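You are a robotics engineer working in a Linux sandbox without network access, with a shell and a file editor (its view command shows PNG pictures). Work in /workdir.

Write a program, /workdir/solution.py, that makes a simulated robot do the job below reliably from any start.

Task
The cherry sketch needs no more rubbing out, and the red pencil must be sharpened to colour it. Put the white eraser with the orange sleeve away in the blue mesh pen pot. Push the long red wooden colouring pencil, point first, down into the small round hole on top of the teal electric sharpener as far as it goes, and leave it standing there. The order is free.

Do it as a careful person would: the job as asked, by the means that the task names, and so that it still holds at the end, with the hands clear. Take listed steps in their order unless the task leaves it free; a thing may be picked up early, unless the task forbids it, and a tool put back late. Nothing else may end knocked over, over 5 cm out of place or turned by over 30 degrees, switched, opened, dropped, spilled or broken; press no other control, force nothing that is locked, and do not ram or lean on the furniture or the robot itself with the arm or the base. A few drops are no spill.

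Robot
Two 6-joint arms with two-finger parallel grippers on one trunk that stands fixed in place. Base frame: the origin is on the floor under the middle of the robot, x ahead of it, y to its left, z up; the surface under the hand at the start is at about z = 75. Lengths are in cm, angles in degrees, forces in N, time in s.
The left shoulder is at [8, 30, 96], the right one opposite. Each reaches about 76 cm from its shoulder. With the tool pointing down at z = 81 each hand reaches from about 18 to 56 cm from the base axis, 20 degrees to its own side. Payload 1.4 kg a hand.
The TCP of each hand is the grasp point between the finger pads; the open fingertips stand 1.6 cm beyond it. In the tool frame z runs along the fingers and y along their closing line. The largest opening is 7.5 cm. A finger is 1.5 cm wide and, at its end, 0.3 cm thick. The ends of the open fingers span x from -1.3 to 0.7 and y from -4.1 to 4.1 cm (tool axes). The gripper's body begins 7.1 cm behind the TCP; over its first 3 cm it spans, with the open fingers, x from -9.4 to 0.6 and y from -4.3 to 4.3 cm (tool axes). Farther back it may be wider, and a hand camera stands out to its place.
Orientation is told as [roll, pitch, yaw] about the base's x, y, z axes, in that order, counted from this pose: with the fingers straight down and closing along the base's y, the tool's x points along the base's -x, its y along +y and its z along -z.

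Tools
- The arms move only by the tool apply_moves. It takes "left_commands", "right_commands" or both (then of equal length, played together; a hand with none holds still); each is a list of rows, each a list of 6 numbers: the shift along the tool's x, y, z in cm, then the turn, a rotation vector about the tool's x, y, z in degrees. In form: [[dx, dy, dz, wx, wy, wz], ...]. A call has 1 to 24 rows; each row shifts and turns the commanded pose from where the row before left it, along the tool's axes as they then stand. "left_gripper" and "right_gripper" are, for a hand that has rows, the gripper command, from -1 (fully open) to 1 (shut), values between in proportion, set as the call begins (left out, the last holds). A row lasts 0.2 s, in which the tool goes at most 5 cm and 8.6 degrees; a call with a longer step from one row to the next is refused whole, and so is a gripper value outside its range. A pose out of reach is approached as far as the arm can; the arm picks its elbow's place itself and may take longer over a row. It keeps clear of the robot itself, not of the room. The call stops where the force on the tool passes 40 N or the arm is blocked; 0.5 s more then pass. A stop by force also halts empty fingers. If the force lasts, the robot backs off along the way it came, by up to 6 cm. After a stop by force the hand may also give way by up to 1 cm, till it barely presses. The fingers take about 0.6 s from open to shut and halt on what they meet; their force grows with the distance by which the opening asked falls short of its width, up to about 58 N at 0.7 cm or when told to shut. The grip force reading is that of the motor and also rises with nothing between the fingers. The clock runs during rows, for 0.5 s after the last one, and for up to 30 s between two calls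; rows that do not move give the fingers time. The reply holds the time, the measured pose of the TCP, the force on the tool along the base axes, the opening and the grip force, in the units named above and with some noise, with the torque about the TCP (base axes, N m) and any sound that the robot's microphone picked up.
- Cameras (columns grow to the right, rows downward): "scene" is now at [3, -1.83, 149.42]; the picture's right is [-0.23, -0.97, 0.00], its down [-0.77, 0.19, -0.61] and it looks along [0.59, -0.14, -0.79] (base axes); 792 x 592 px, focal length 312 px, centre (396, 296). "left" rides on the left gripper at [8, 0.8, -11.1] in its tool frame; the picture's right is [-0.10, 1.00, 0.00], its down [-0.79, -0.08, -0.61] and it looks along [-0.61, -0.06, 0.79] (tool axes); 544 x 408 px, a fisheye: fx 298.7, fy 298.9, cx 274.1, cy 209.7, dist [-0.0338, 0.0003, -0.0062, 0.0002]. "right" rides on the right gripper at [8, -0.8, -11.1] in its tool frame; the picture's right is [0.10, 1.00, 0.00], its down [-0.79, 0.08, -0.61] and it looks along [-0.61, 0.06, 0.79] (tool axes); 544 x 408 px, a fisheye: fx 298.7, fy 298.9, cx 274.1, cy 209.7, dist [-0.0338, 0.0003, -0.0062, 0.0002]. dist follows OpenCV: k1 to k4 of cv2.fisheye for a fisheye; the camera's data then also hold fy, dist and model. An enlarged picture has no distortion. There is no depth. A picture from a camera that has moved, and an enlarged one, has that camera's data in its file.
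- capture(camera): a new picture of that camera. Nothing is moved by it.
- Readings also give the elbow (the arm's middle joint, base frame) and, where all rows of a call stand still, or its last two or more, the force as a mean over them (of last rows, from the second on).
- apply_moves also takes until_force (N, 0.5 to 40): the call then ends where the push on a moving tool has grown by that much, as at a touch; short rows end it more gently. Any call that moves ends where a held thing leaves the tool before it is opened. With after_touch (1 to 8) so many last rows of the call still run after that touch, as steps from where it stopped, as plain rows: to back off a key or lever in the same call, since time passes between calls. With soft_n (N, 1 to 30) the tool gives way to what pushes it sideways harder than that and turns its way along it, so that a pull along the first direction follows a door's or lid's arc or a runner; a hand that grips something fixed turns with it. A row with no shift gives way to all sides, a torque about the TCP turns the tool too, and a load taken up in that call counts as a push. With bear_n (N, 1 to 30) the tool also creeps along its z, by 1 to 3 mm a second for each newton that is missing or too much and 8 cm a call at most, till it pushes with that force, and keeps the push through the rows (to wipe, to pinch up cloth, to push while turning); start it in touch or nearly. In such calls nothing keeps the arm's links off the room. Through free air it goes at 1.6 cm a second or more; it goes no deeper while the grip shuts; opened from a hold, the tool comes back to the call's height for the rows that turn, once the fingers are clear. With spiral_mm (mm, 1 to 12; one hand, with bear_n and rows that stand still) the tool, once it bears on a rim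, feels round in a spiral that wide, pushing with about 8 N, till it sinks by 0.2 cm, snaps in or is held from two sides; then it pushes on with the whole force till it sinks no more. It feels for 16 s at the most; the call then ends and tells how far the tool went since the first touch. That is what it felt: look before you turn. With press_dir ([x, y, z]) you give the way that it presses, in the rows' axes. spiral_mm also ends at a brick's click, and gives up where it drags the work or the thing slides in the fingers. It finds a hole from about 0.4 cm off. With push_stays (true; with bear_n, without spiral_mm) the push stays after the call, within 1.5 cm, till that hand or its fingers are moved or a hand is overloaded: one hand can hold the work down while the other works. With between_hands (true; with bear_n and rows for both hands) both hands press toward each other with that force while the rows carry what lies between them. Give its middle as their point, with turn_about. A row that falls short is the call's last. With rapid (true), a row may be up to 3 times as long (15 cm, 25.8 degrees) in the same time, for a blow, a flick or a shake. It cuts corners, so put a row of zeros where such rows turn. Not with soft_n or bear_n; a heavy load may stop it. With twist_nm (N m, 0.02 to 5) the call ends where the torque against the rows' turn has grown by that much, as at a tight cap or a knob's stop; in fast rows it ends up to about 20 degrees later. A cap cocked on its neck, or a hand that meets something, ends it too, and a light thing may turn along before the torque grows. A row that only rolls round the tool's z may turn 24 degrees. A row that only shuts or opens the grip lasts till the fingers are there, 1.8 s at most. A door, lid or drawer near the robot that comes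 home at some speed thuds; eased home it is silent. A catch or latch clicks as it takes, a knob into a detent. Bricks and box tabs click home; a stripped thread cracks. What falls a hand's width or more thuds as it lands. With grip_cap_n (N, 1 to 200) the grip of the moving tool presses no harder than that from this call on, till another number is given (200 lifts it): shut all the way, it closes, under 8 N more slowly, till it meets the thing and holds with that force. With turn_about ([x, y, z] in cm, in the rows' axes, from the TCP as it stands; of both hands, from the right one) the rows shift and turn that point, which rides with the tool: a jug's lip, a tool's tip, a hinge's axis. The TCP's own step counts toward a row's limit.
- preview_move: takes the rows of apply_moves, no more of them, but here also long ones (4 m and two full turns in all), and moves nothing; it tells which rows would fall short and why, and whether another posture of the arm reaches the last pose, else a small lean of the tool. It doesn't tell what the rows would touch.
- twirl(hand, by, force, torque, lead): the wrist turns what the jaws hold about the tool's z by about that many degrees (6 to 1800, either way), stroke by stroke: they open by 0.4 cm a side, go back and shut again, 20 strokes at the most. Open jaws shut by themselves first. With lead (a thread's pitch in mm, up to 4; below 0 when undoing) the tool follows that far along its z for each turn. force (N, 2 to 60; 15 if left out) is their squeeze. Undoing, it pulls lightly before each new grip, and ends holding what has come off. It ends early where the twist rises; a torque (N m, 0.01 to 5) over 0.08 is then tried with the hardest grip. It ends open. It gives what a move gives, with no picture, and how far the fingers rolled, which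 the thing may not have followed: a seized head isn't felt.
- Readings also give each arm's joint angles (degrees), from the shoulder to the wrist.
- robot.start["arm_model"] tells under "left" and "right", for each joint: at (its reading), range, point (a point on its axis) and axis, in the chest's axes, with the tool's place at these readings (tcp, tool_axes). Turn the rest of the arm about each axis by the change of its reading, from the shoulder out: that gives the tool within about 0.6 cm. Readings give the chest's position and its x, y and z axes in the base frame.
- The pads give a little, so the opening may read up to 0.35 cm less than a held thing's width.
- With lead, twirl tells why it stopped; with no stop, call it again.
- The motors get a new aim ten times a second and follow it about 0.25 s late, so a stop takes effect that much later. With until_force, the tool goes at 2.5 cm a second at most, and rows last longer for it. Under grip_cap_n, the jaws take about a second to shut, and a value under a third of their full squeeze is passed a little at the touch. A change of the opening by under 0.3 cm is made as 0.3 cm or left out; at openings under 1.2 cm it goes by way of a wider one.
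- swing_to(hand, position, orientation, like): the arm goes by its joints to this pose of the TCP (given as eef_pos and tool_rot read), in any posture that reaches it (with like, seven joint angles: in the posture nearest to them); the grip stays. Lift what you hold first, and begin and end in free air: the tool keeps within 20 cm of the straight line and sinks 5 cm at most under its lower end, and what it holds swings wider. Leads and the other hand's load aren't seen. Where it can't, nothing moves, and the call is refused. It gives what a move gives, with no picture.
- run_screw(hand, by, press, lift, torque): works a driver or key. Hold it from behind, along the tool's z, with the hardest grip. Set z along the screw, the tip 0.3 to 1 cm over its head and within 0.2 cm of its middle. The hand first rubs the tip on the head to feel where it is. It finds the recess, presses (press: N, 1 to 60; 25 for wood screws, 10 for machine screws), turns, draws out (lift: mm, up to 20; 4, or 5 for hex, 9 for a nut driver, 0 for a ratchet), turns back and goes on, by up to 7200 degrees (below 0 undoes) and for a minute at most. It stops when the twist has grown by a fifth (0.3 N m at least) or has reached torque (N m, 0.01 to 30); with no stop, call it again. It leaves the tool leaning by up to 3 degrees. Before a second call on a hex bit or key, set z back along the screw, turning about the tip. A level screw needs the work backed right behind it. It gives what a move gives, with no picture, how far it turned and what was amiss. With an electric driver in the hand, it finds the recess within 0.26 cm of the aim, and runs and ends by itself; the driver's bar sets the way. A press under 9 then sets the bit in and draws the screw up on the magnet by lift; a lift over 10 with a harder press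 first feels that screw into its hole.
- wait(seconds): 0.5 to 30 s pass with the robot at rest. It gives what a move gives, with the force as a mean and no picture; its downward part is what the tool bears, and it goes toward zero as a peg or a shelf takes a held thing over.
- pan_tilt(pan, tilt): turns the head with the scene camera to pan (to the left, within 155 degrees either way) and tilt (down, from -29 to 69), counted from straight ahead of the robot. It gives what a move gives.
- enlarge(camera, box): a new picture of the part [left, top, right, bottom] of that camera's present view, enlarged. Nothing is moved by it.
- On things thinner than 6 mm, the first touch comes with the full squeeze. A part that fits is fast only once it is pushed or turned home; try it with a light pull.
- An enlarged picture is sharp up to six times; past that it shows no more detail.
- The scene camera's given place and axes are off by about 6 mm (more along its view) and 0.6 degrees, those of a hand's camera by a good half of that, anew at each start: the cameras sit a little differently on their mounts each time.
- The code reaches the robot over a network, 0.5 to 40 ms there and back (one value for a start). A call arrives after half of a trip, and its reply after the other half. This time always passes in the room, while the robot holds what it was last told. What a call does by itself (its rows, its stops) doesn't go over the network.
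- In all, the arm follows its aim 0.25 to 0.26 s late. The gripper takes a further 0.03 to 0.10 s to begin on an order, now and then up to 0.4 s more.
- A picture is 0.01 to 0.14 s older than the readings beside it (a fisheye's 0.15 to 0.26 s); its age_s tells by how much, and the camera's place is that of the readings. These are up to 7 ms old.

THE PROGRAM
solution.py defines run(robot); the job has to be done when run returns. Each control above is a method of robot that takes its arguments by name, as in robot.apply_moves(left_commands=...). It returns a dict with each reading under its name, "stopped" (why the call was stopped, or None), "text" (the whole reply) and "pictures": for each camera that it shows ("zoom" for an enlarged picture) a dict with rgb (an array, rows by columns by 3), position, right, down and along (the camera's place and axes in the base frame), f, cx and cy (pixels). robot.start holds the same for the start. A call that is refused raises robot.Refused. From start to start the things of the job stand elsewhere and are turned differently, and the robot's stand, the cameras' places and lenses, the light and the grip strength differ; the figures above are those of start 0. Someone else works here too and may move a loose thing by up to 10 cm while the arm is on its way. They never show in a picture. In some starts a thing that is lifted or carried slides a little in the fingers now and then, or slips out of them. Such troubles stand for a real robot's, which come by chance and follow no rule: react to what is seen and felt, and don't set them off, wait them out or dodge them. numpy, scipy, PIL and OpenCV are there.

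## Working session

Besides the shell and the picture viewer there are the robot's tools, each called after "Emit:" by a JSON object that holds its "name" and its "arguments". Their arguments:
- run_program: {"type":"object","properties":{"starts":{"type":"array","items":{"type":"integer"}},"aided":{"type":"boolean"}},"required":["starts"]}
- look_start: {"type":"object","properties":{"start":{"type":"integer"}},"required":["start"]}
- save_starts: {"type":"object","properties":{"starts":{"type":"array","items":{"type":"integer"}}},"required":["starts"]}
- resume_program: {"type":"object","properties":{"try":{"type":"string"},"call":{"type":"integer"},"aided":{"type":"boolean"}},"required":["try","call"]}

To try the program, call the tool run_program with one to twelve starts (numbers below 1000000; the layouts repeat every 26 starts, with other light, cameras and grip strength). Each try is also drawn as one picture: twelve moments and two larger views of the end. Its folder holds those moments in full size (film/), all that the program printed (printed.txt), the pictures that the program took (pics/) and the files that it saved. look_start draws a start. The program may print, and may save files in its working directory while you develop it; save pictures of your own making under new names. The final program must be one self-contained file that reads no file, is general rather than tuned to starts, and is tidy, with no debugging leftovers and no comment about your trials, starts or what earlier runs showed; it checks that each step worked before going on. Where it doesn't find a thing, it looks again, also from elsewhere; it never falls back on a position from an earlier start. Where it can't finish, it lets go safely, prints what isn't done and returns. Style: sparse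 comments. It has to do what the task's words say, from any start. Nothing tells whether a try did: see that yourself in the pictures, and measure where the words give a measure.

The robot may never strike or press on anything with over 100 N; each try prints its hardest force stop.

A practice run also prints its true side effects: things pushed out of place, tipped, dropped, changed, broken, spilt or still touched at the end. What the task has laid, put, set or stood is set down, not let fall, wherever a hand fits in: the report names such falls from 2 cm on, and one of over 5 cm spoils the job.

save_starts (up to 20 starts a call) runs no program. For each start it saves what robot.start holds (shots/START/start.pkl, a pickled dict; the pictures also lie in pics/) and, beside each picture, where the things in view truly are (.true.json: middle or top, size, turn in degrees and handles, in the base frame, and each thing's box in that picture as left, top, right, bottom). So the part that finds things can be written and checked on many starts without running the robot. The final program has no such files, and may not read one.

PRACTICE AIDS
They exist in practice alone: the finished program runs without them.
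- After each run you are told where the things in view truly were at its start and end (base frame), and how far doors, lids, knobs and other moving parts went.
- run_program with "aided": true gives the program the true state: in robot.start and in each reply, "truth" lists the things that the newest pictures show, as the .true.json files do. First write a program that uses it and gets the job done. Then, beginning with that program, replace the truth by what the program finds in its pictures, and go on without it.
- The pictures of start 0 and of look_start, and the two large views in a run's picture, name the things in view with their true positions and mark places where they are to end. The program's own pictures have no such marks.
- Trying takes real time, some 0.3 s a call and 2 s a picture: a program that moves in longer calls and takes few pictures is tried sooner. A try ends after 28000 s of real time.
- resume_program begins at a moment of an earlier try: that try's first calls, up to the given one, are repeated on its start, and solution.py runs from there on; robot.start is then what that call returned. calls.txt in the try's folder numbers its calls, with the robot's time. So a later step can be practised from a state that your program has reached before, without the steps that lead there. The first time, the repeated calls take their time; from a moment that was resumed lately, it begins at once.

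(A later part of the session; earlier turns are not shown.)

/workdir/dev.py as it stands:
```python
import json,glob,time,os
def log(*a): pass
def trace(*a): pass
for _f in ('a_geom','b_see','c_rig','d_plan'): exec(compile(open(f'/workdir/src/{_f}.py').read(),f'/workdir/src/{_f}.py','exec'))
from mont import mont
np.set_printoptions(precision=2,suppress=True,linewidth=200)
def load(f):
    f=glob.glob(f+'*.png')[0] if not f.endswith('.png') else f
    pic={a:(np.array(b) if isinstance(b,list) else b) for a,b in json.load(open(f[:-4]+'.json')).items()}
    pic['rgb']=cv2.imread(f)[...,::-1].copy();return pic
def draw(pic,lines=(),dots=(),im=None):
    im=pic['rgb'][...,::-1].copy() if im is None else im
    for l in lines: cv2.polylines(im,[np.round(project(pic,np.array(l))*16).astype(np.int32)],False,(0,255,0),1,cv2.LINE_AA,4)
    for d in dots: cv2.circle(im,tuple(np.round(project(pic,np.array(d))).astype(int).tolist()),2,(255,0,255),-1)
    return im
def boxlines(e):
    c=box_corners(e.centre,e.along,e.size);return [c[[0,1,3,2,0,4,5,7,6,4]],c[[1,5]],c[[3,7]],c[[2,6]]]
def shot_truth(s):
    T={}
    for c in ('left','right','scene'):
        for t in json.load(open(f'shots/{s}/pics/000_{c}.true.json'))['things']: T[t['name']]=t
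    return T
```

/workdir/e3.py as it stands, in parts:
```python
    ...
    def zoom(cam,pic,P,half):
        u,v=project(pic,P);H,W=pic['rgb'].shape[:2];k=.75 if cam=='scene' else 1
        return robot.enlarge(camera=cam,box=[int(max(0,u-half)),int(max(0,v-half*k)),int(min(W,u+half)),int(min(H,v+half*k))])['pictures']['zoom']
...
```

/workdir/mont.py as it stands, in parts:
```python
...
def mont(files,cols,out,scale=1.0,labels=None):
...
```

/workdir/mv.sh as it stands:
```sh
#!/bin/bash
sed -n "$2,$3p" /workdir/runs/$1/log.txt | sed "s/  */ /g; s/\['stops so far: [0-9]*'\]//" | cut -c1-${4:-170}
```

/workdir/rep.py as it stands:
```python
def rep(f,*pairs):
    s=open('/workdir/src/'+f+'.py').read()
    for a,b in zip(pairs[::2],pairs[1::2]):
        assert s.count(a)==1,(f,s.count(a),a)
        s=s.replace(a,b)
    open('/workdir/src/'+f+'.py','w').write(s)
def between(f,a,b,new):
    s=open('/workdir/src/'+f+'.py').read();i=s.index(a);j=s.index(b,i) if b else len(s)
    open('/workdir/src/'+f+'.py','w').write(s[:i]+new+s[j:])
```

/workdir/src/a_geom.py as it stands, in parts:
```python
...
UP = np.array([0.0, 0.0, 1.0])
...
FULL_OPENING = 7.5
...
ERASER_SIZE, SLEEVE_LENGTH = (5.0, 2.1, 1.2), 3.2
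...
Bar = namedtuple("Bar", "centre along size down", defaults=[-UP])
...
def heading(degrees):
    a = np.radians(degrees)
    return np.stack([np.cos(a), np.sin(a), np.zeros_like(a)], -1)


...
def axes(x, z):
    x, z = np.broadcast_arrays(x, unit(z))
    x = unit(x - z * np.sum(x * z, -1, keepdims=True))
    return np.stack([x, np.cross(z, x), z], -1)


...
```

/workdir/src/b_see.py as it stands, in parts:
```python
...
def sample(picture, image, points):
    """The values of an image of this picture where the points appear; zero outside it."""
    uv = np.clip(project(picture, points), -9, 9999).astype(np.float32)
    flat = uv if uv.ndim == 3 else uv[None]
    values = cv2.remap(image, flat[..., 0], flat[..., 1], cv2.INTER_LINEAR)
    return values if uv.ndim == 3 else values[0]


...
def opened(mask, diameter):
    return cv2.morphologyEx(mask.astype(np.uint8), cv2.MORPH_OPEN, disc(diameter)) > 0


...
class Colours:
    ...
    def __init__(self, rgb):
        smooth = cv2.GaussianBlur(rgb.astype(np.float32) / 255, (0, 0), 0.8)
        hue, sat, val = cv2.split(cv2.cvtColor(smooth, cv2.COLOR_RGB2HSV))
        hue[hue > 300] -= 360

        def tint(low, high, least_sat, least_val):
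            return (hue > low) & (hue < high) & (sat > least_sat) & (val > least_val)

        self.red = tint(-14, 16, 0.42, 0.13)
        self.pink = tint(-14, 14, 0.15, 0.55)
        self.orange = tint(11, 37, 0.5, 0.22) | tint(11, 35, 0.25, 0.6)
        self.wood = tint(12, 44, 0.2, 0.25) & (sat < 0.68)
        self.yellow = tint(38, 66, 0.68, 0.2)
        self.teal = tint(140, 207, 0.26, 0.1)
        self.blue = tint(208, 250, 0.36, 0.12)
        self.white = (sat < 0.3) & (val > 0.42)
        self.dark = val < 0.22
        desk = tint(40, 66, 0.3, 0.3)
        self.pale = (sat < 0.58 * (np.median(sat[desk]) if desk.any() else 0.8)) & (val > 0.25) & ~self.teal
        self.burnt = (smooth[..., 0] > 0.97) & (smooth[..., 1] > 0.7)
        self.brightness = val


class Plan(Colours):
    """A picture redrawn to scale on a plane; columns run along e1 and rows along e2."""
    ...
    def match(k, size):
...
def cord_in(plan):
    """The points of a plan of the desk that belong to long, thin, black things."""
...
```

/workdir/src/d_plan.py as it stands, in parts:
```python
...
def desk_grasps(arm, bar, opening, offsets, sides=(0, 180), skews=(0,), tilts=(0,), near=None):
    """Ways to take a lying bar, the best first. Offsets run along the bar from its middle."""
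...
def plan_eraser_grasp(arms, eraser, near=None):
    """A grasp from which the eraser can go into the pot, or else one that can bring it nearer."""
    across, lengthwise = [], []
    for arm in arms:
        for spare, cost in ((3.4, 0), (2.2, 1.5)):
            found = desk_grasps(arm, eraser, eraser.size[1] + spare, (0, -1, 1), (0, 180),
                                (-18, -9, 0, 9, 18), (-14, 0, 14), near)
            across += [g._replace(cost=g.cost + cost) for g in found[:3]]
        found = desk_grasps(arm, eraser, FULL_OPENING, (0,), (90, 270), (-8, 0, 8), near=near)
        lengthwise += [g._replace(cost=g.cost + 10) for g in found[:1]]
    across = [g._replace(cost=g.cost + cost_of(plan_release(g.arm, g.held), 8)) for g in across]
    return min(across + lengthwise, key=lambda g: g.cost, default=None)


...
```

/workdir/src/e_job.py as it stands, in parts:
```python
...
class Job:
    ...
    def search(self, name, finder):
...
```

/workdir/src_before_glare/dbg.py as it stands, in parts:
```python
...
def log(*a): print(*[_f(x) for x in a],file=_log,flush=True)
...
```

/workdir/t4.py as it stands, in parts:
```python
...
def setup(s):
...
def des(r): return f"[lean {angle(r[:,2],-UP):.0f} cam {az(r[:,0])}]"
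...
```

```bash
cd /workdir && ./mv.sh 026_start3007 50 58 200; ./mv.sh 026_start3007 111 121 230; ls runs/026_start3007/pics | grep png | sed -n '8,60p' | tr '\n' ' '
```

```text
 lower: off 0.04
 mv r 59.50 at [66.08 -10.14 75.58] err [0.32 0.01 0.88] 1.30 F [-2.3, -0.6, 1.0] w 2.89 
 mv r 60.60 at [65.97 -10.16 75.10] err [0.21 -0.01 1.10] 0.90 F [-6.4, -1.7, 3.4] w 2.89 
 mv r 61.70 at [66.17 -10.14 75.08] err [0.41 0.01 1.78] 1.40 F [-6.5, -1.9, 5.3] w 2.89 
 mv r 62.60 at [66.16 -10.12 75.08] err [0.40 0.03 0.80] 1.40 F [-4.3, -0.4, 0.6] w 2.89 
 lower: off -0.10
TRUE eraser [67.00 -9.30 75.60] 0 moved 1.4 64.20 [66.47 -9.85 75.58]
 mv r 64.20 at [66.47 -9.85 75.58] err [0.71 0.30 1.30] 2.30 F [0.4, 0.2, 1.8] w 0.00 
 mv r 65.90 at [66.55 -9.97 75.55] err [0.79 0.18 1.27] 2.30 F [0.8, -0.1, 1.7] w 5.51 
TRUE eraser [67.90 -9.30 75.80] 12 moved 0.7 128.90 [67.89 -11.22 75.41]
 mv r 128.90 at [67.89 -11.22 75.41] err [0.85 0.25 1.19] 2.60 F [1.6, -0.2, 1.4] w 1.74 
 mv r 130.80 at [66.67 -11.43 78.37] err [-0.37 0.04 -1.35] 1.00 F [8.5, 0.2, -3.6] w 1.70 true [66.6, -9.7, 78.3] 69.0 9 inhand [-1.27 0.87 -1.04]
 mv r 135.80 at [54.24 -22.13 90.76] err [0.03 0.29 -0.23] 0.90 F [3.8, 0.5, 1.2] w 1.70 true [54.7, -21.4, 89.4] 9.0 29 inhand [-0.26 0.87 -0.74]
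 held eraser [0.00 0.00 0.00]
pot [54.65 -22.35 84.87] [52.93 -22.39 84.09] 1.21 [54.21 -22.42 83.40] 20.00
 mv r 137.90 at [52.40 -22.38 89.61] err [-0.09 0.09 -0.60] 1.10 F [9.4, 0.8, 1.2] w 1.70 true [52.8, -21.7, 88.2] 9.0 29 inhand [-0.19 0.83 -0.72]
pot [52.93 -22.39 84.09] [52.77 -22.37 83.92] 1.21 [52.49 -22.47 82.61] 20.00
 mv r 140.30 at [52.29 -22.38 88.81] err [-0.13 0.16 -0.40] 1.10 F [0.5, 0.1, -0.9] w 0.00 stopped in row 2 (right hand): the held thing left the tool; the commanded pose is now the measured one ['stopped in row 2 (right hand): th
 relax right [0.01 0.00 0.01]
TROUBLE the right hand has lost what it held
011_zoom.png 015_zoom.png 016_right.png 017_zoom.png 021_zoom.png 022_right.png 023_zoom.png 027_right.png 028_zoom.png 044_right.png 045_zoom.png 065_zoom.png 066_zoom.png 067_zoom.png 068_zoom.png 072_zoom.png 073_right.png 074_zoom.png 078_zoom.png 079_right.png 080_zoom.png 084_right.png 085_zoom.png 102_right.png 103_zoom.png 122_zoom.png 123_right.png 126_right.png 132_zoom.png 133_zoom.png 134_zoom.png 135_zoom.png 136_zoom.png 137_zoom.png 138_zoom.png 139_zoom.png 140_zoom.png 141_zoom.png 142_zoom.png 145_left.png 146_zoom.png 151_zoom.png 152_right.png 154_zoom.png 155_right.png 157_right.png 169_right.png 171_right.png 186_left.png 190_left.png 201_zoom.png 202_zoom.png 206_zoom.png 
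```

```bash
cd /workdir && cat > t38.py <<'E'
import glob,re
for d in sorted(glob.glob('runs/01[6-9]*_start*')+glob.glob('runs/02*_start*')):
    try: L=open(d+'/log.txt').read().split('\n')
    except: continue
    g=None;er=False
    for i,l in enumerate(L):
        if 'sight eraser' in l: er=True
        if 'sight pencil' in l: er=False
        m=re.match(r'grasp (\w+) ([\d.]+) \[([^\]]*)\] ([\d.]+) ([\d.]+)',l)
        if m: g=m
        if er and g and (('inhand' in l and 'mv' in l) or 'missed' in l or 'came down' in l):
            if float(g[2])>5.5 or 'TROUBLE' in l:
                w=re.search(r' w ([\d.]+)',l)
                print(d[5:],'L%d'%(int(d.split('start')[1])%26),g[1],g[2],g[3],g[4],g[5],w[1] if w else l, l.split('true')[-1] if w else '')
            g=None
E
python3 t38.py
```

```text
016_start43 L17 right 15.05 65.32 -10.66 77.22 46.68 5.50 TROUBLE the fingers missed the eraser 
016_start43 L17 right 12.01 66.35 -11.06 77.22 46.68 5.50 1.77  [66.0, -9.5, 78.2] 71.0 7 inhand [-1.58  1.19 -0.98]
016_start46 L20 right 8.06 63.14 -12.86 76.59 45.00 5.50 1.77  [62.5, -13.6, 78.4] 153.0 7 inhand [ 1.1  -0.78  0.1 ]
016_start49 L23 right 5.60 55.86 -10.90 76.72 25.00 5.50 1.77  [54.4, -12.5, 78.5] 77.0 4 inhand [ 0.85  0.38 -0.1 ]
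018_start56 L4 right 7.30 51.70 -3.99 76.64 40.00 5.50 1.78  [51.1, -4.5, 78.6] -45.0 1 inhand [ 0.43 -0.06 -0.63]
018_start68 L16 right 10.46 57.59 -0.76 77.31 37.36 5.50 1.74  [57.1, -1.2, 78.3] -144.0 12 inhand [ 0.43  0.84 -0.7 ]
018_start75 L23 right 7.42 55.78 -10.39 76.72 25.00 5.50 1.70  [54.5, -12.6, 79.1] 76.0 3 inhand [ 1.14  0.3  -0.24]
019_start65 L13 right 16.01 67.42 -3.96 77.16 51.41 5.50 1.76  [67.1, -4.2, 78.3] 173.0 14 inhand [ 1.36 -0.88 -0.5 ]
019_start69 L17 right 13.29 65.24 -10.30 76.59 45.00 7.50 4.45  [64.4, -9.6, 78.6] 91.0 3 inhand [-0.66  0.94 -2.5 ]
019_start69 L17 right 6.19 47.70 -0.78 76.73 20.00 4.30 1.77  [47.5, 0.5, 78.6] -179.0 3 inhand [ 0.24  1.66 -1.14]
019_start75 L23 right 6.97 55.76 -10.52 76.72 25.00 5.50 1.74  [54.6, -12.4, 78.7] 75.0 3 inhand [ 0.95  0.41 -0.1 ]
020_start57 L5 right 10.31 64.89 -24.83 77.22 46.68 5.50 1.76  [65.1, -24.5, 78.9] 122.0 15 inhand [ 0.27 -0.18 -0.3 ]
020_start63 L11 right 8.10 57.09 -7.89 77.33 32.83 5.50 1.80  [56.6, -7.4, 78.6] 129.0 8 inhand [ 0.43 -0.13 -0.83]
020_start72 L20 right 7.62 63.23 -12.96 77.27 41.99 5.50 1.77  [62.4, -13.4, 78.8] 136.0 10 inhand [ 0.95 -0.89 -0.47]
021_start62 L10 right 12.97 61.69 -25.01 76.72 25.00 5.50 1.78  [60.8, -25.3, 78.5] -139.0 2 inhand [ 0.95 -0.01  0.1 ]
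021_start98 L20 right 8.30 63.31 -12.94 77.27 41.99 5.50 1.78  [62.4, -13.3, 78.9] 144.0 10 inhand [ 0.71 -1.23 -0.26]
022_start1018 L4 right 6.69 51.52 -3.98 76.64 40.00 5.50 1.78  [51.1, -4.6, 78.7] -44.0 2 inhand [ 0.25 -0.06 -0.38]
022_start1019 L5 right 8.45 64.94 -24.51 77.27 41.99 5.50 1.76  [64.9, -24.7, 79.1] 119.0 16 inhand [-0.1  -0.24 -0.19]
022_start1025 L11 right 7.06 56.92 -7.67 77.35 24.25 5.50 1.81  [56.4, -7.4, 78.9] 122.0 8 inhand [ 0.56 -0.2  -0.8 ]
022_start1030 L16 right 10.35 57.64 -0.81 77.31 37.36 5.50 1.75  [57.1, -1.4, 78.6] -144.0 15 inhand [ 0.35  0.63 -0.73]
023_start2008 L6 right 5.59 50.62 -3.68 76.73 20.00 5.50 1.78  [49.8, -4.5, 75.9] 20.0 4 inhand [ 0.36 -0.35  0.21]
023_start2011 L9 right 10.12 61.94 -9.95 76.59 45.00 5.50 1.75  [61.7, -8.8, 75.7] 71.0 3 inhand [ 0.34 -0.11  0.22]
026_start2995 L5 right 8.26 65.05 -24.70 77.27 41.99 5.50 1.76  [64.8, -24.7, 78.9] 121.0 14 inhand [ 0.31 -0.18 -0.38]
026_start3001 L11 right 7.17 57.08 -7.65 77.35 24.25 5.50 1.80  [56.7, -7.3, 78.8] 124.0 10 inhand [ 0.56 -0.19 -0.79]
026_start3003 L13 right 16.55 67.48 -4.05 77.16 51.41 5.50 1.77  [66.9, -4.3, 78.4] -178.0 12 inhand [ 1.52 -1.35 -0.66]
026_start3007 L17 right 15.89 65.37 -10.39 77.16 51.41 5.50 TROUBLE the fingers missed the eraser 
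026_start3007 L17 right 16.75 66.99 -11.27 77.16 51.41 5.50 1.70  [66.6, -9.7, 78.3] 69.0 9 inhand [-1.27  0.87 -1.04]
```

```bash
cd /workdir && sed -n 1,30p t4.py; sed -n '/^def plan_eraser_grasp/,/^def plan_pencil/p' src/d_plan.py | head -3
```

```text
from dev import *
import pickle
def setup(s):
    T={}
    for k in (s,s+26):
        if k<40: T={**shot_truth(k),**T}
    rd=pickle.load(open(f'shots/{s}/start.pkl','rb'));room=Room();room.eye=np.array([3,0,149.4]);room.front=38
    L,R=Arm(None,rd,room,'left'),Arm(None,rd,room,'right');L.partner,R.partner=R,L
    room.pot=np.array(T['pen pot']['centre'])*FLAT+UP*84.8
    m=T["sharpener's mouth"];room.sharpener=Sharpener(np.array(m['top'])*FLAT+UP*86.8,heading(m['yaw']-90.))
    e=T['eraser'];return L,R,room,Bar(np.array(e['centre']),heading(float(e['yaw'])),ERASER_SIZE),Bar(np.array(T['blunt colouring pencil']['centre']),-X,PENCIL_SIZE)
def az(v): return round(np.degrees(np.arctan2(v[1],v[0])))
def des(r): return f"[lean {angle(r[:,2],-UP):.0f} cam {az(r[:,0])}]"
if __name__=='__main__':
  for s in range(26):
    try: L,R,room,e,pc=setup(s)
    except KeyError as k: print(s,'missing',k);continue
    t=time.time();g=plan_eraser_grasp([L,R],e);o=f'{s} E {g.arm.name[0]} {g.cost:.1f} {des(g.axes)} op {g.opening:.1f}'
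    rel=plan_release(g.arm,g.held);rel=rel and rel[1:]
    o+=f' rel {des(rel[1])} d {84.8-(rel[0]+rel[1]@FINGERTIP)[2]:.1f}' if rel else ' REST'
    o+=f' {time.time()-t:.1f}s';t=time.time()
    g=plan_pencil_grasp([L,R],pc);o+=f' | P {g.arm.name[0]} {g.cost:.1f} {des(g.axes)} op {g.opening} {time.time()-t:.1f}s';t=time.time()
    g.arm.held=g.held;h=plan_handover(g.arm)
    if h: b=placed(g.held,*h[:2]);o+=f' H {b.centre} {az(b.along)} {angle(b.along,UP)-90:.0f}'
    else: o+=' NOHAND'
    L.held=TAKER_HOLD;i,w=plan_watched_insertion(L);o+=f' I {i.cost:.1f} {az(i.axes[:,2])} W {w.cost:.1f} {des(w.axes)}'
    print(o,f'{time.time()-t:.1f}s')
def plan_eraser_grasp(arms, eraser, near=None):
    """A grasp from which the eraser can go into the pot, or else one that can bring it nearer."""
    across, lengthwise = [], []
```

```bash
cd /workdir && cat > t39.py <<'E'
from t4 import *
for s in range(26):
    try: L,R,room,e,pc=setup(s)
    except KeyError as k: continue
    o=[]
    for d in ([0,0,0],[-0.3,0.8,0],[1.2,0,0]):
        e2=e._replace(centre=e.centre+d)
        g=plan_eraser_grasp([L,R],e2)
        lw=[x for a in (L,R) for x in desk_grasps(a,e2,FULL_OPENING,(0,),(90,270),(-8,0,8))[:1]]
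        lw=min(lw,key=lambda g:g.cost,default=None)
        o.append((g,lw))
    if o[0][0].cost>6: print(s,' | '.join(f"{g.arm.name[0]} {g.cost:.1f} op{g.opening} {des(g.axes)} tilt {np.degrees(np.arcsin(g.axes[2,1])):.0f} LW {lw and round(lw.cost,1)}" for g,lw in o))
E
python3 t39.py
```

```text
5 r 8.6 op5.5 [lean 42 cam 110] tilt 14 LW 2.0 | r 8.4 op5.5 [lean 42 cam 119] tilt 14 LW 1.8 | r 7.9 op5.5 [lean 47 cam 116] tilt 14 LW 2.6
9 r 9.4 op5.5 [lean 50 cam -110] tilt 0 LW 3.8 | r 9.5 op5.5 [lean 50 cam -110] tilt 0 LW 3.9 | r 9.6 op5.5 [lean 47 cam -96] tilt -14 LW 5.5
11 r 8.0 op5.5 [lean 28 cam 127] tilt 14 LW 0.7 | r 8.1 op5.5 [lean 28 cam 127] tilt 14 LW 0.7 | r 8.7 op5.5 [lean 37 cam 123] tilt 14 LW 1.1
13 r 13.0 op5.5 [lean 51 cam 157] tilt 14 LW None | r 13.2 op5.5 [lean 51 cam 166] tilt 14 LW None | r 15.4 op5.5 [lean 51 cam 166] tilt 14 LW None
16 r 9.9 op5.5 [lean 37 cam -135] tilt -14 LW 1.9 | r 7.9 op5.5 [lean 35 cam -145] tilt 0 LW 1.6 | r 11.9 op4.300000000000001 [lean 37 cam -126] tilt -14 LW 2.5
17 r 12.6 op7.5 [lean 45 cam -178] tilt 0 LW 2.6 | r 12.7 op7.5 [lean 45 cam -178] tilt 0 LW 2.7 | r 13.9 op7.5 [lean 45 cam -178] tilt 0 LW 3.9
20 r 6.7 op5.5 [lean 37 cam 126] tilt 14 LW 1.6 | r 6.7 op5.5 [lean 37 cam 126] tilt 14 LW 1.6 | r 7.5 op5.5 [lean 42 cam 125] tilt 14 LW 2.2
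```

```bash
cd /workdir && cat > t40.py <<'E'
from t4 import *
L,R,room,e,pc=setup(17)
ov=load(sorted(glob.glob('runs/026_start3007/pics/*zoom.png'))[0]);W=np.array([56.,-6,75])
desk=Plan(ov,W+0.6*UP,(25,42),0.15)
low = opened(~(desk.yellow | desk.white | desk.blue | desk.teal), 0.75 / desk.cell)
room.clutter = desk.points[::2, ::2][low[::2, ::2]];room.cord=cord_in(desk)
e=Bar(np.array([65.18,-8.29,75.6]),heading(91.),ERASER_SIZE)
print([round(x.cost,1) for a in (L,R) for x in desk_grasps(a,e,FULL_OPENING,(0,),(90,270),(-8,0,8))[:1]],plan_eraser_grasp([L,R],e).cost)
im=sample(ov,ov['rgb'],desk.points)[...,::-1].copy();im2=im.copy();im2[low]=(255,0,255)
mont([np.rot90(im).copy()[:,::-1].copy(),np.rot90(im2).copy()[:,::-1].copy()],1,'m.png')
E
python3 t40.py
```

```text
[np.float64(5.4)] 15.279775480733237
```

View /workdir/m.png

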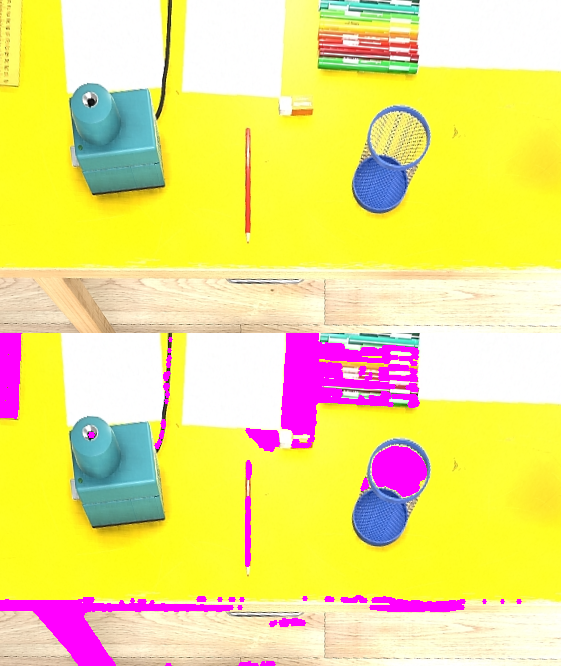

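```bash
cd /workdir && python3 - <<'E'
from rep import *
rep('b_see',"self.yellow = tint(38, 66, 0.68, 0.2)","self.yellow = tint(38, 66, 0.68, 0.2) | tint(50, 66, 0.3, 0.95)")
rep('d_plan',"cost=g.cost + 10) for g in found[:1]]","cost=g.cost + 9) for g in found[:1]]")
E
python3 t40.py
```

```text
[np.float64(2.8)] 11.81788227779385
```

Emit:
{"name": "save_starts", "arguments": {"starts": [5020,5021,5022,5023,5024,5025,5026,5027,5028,5029,5030,5031,5032,5033,5034,5035,5036,5037,5038,5039]}}

```text
shots/5020: start.pkl, pics/000_scene.true.json, pics/000_right.true.json, pics/000_left.true.json
shots/5021: start.pkl, pics/000_scene.true.json, pics/000_right.true.json, pics/000_left.true.json
shots/5022: start.pkl, pics/000_scene.true.json, pics/000_right.true.json, pics/000_left.true.json
shots/5023: start.pkl, pics/000_scene.true.json, pics/000_right.true.json, pics/000_left.true.json
shots/5024: start.pkl, pics/000_scene.true.json, pics/000_right.true.json, pics/000_left.true.json
shots/5025: start.pkl, pics/000_scene.true.json, pics/000_right.true.json, pics/000_left.true.json
shots/5026: start.pkl, pics/000_scene.true.json, pics/000_right.true.json, pics/000_left.true.json
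shots/5027: start.pkl, pics/000_scene.true.json, pics/000_right.true.json, pics/000_left.true.json
shots/5028: start.pkl, pics/000_scene.true.json, pics/000_right.true.json, pics/000_left.true.json
shots/5029: start.pkl, pics/000_scene.true.json, pics/000_right.true.json, pics/000_left.true.json
shots/5030: start.pkl, pics/000_scene.true.json, pics/000_right.true.json, pics/000_left.true.json
shots/5031: start.pkl, pics/000_scene.true.json, pics/000_right.true.json, pics/000_left.true.json
shots/5032: start.pkl, pics/000_scene.true.json, pics/000_right.true.json, pics/000_left.true.json
shots/5033: start.pkl, pics/000_scene.true.json, pics/000_right.true.json, pics/000_left.true.json
shots/5034: start.pkl, pics/000_scene.true.json, pics/000_right.true.json, pics/000_left.true.json
shots/5035: start.pkl, pics/000_scene.true.json, pics/000_right.true.json, pics/000_left.true.json
shots/5036: start.pkl, pics/000_scene.true.json, pics/000_right.true.json, pics/000_left.true.json
shots/5037: start.pkl, pics/000_scene.true.json, pics/000_right.true.json, pics/000_left.true.json
shots/5038: start.pkl, pics/000_scene.true.json, pics/000_right.true.json, pics/000_left.true.json
shots/5039: start.pkl, pics/000_scene.true.json, pics/000_right.true.json, pics/000_left.true.json
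```

Emit:
{"name": "save_starts", "arguments": {"starts": [5040,5041,5042,5043,5044,5045,5046,5047,5048,5049,5050,5051,5052,5053,5054,5055,5056,5057,5058,5059]}}

```text
shots/5040: start.pkl, pics/000_scene.true.json, pics/000_right.true.json, pics/000_left.true.json
shots/5041: start.pkl, pics/000_scene.true.json, pics/000_right.true.json, pics/000_left.true.json
shots/5042: start.pkl, pics/000_scene.true.json, pics/000_right.true.json, pics/000_left.true.json
shots/5043: start.pkl, pics/000_scene.true.json, pics/000_right.true.json, pics/000_left.true.json
shots/5044: start.pkl, pics/000_scene.true.json, pics/000_right.true.json, pics/000_left.true.json
shots/5045: start.pkl, pics/000_scene.true.json, pics/000_right.true.json, pics/000_left.true.json
shots/5046: start.pkl, pics/000_scene.true.json, pics/000_right.true.json, pics/000_left.true.json
shots/5047: start.pkl, pics/000_scene.true.json, pics/000_right.true.json, pics/000_left.true.json
shots/5048: start.pkl, pics/000_scene.true.json, pics/000_right.true.json, pics/000_left.true.json
shots/5049: start.pkl, pics/000_scene.true.json, pics/000_right.true.json, pics/000_left.true.json
shots/5050: start.pkl, pics/000_scene.true.json, pics/000_right.true.json, pics/000_left.true.json
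shots/5051: start.pkl, pics/000_scene.true.json, pics/000_right.true.json, pics/000_left.true.json
shots/5052: start.pkl, pics/000_scene.true.json, pics/000_right.true.json, pics/000_left.true.json
shots/5053: start.pkl, pics/000_scene.true.json, pics/000_right.true.json, pics/000_left.true.json
shots/5054: start.pkl, pics/000_scene.true.json, pics/000_right.true.json, pics/000_left.true.json
shots/5055: start.pkl, pics/000_scene.true.json, pics/000_right.true.json, pics/000_left.true.json
shots/5056: start.pkl, pics/000_scene.true.json, pics/000_right.true.json, pics/000_left.true.json
shots/5057: start.pkl, pics/000_scene.true.json, pics/000_right.true.json, pics/000_left.true.json
shots/5058: start.pkl, pics/000_scene.true.json, pics/000_right.true.json, pics/000_left.true.json
shots/5059: start.pkl, pics/000_scene.true.json, pics/000_right.true.json, pics/000_left.true.json
```

Emit:
{"name": "save_starts", "arguments": {"starts": [5060,5061,5062,5063,5064,5065,5066,5067,5068,5069,5070,5071,5072,5073,5074,5075,5076,5077,5078,5079]}}

```text
shots/5060: start.pkl, pics/000_scene.true.json, pics/000_right.true.json, pics/000_left.true.json
shots/5061: start.pkl, pics/000_scene.true.json, pics/000_right.true.json, pics/000_left.true.json
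shots/5062: start.pkl, pics/000_scene.true.json, pics/000_right.true.json, pics/000_left.true.json
shots/5063: start.pkl, pics/000_scene.true.json, pics/000_right.true.json, pics/000_left.true.json
shots/5064: start.pkl, pics/000_scene.true.json, pics/000_right.true.json, pics/000_left.true.json
shots/5065: start.pkl, pics/000_scene.true.json, pics/000_right.true.json, pics/000_left.true.json
shots/5066: start.pkl, pics/000_scene.true.json, pics/000_right.true.json, pics/000_left.true.json
shots/5067: start.pkl, pics/000_scene.true.json, pics/000_right.true.json, pics/000_left.true.json
shots/5068: start.pkl, pics/000_scene.true.json, pics/000_right.true.json, pics/000_left.true.json
shots/5069: start.pkl, pics/000_scene.true.json, pics/000_right.true.json, pics/000_left.true.json
shots/5070: start.pkl, pics/000_scene.true.json, pics/000_right.true.json, pics/000_left.true.json
shots/5071: start.pkl, pics/000_scene.true.json, pics/000_right.true.json, pics/000_left.true.json
shots/5072: start.pkl, pics/000_scene.true.json, pics/000_right.true.json, pics/000_left.true.json
shots/5073: start.pkl, pics/000_scene.true.json, pics/000_right.true.json, pics/000_left.true.json
shots/5074: start.pkl, pics/000_scene.true.json, pics/000_right.true.json, pics/000_left.true.json
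shots/5075: start.pkl, pics/000_scene.true.json, pics/000_right.true.json, pics/000_left.true.json
shots/5076: start.pkl, pics/000_scene.true.json, pics/000_right.true.json, pics/000_left.true.json
shots/5077: start.pkl, pics/000_scene.true.json, pics/000_right.true.json, pics/000_left.true.json
shots/5078: start.pkl, pics/000_scene.true.json, pics/000_right.true.json, pics/000_left.true.json
shots/5079: start.pkl, pics/000_scene.true.json, pics/000_right.true.json, pics/000_left.true.json
```

Emit:
{"name": "save_starts", "arguments": {"starts": [5080,5081,5082,5083,5084,5085,5086,5087,5088,5089,5090,5091,5092,5093,5094,5095,5096,5097,5098,5099]}}

```text
shots/5080: start.pkl, pics/000_scene.true.json, pics/000_right.true.json, pics/000_left.true.json
shots/5081: start.pkl, pics/000_scene.true.json, pics/000_right.true.json, pics/000_left.true.json
shots/5082: start.pkl, pics/000_scene.true.json, pics/000_right.true.json, pics/000_left.true.json
shots/5083: start.pkl, pics/000_scene.true.json, pics/000_right.true.json, pics/000_left.true.json
shots/5084: start.pkl, pics/000_scene.true.json, pics/000_right.true.json, pics/000_left.true.json
shots/5085: start.pkl, pics/000_scene.true.json, pics/000_right.true.json, pics/000_left.true.json
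shots/5086: start.pkl, pics/000_scene.true.json, pics/000_right.true.json, pics/000_left.true.json
shots/5087: start.pkl, pics/000_scene.true.json, pics/000_right.true.json, pics/000_left.true.json
shots/5088: start.pkl, pics/000_scene.true.json, pics/000_right.true.json, pics/000_left.true.json
shots/5089: start.pkl, pics/000_scene.true.json, pics/000_right.true.json, pics/000_left.true.json
shots/5090: start.pkl, pics/000_scene.true.json, pics/000_right.true.json, pics/000_left.true.json
shots/5091: start.pkl, pics/000_scene.true.json, pics/000_right.true.json, pics/000_left.true.json
shots/5092: start.pkl, pics/000_scene.true.json, pics/000_right.true.json, pics/000_left.true.json
shots/5093: start.pkl, pics/000_scene.true.json, pics/000_right.true.json, pics/000_left.true.json
shots/5094: start.pkl, pics/000_scene.true.json, pics/000_right.true.json, pics/000_left.true.json
shots/5095: start.pkl, pics/000_scene.true.json, pics/000_right.true.json, pics/000_left.true.json
shots/5096: start.pkl, pics/000_scene.true.json, pics/000_right.true.json, pics/000_left.true.json
shots/5097: start.pkl, pics/000_scene.true.json, pics/000_right.true.json, pics/000_left.true.json
shots/5098: start.pkl, pics/000_scene.true.json, pics/000_right.true.json, pics/000_left.true.json
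shots/5099: start.pkl, pics/000_scene.true.json, pics/000_right.true.json, pics/000_left.true.json
```

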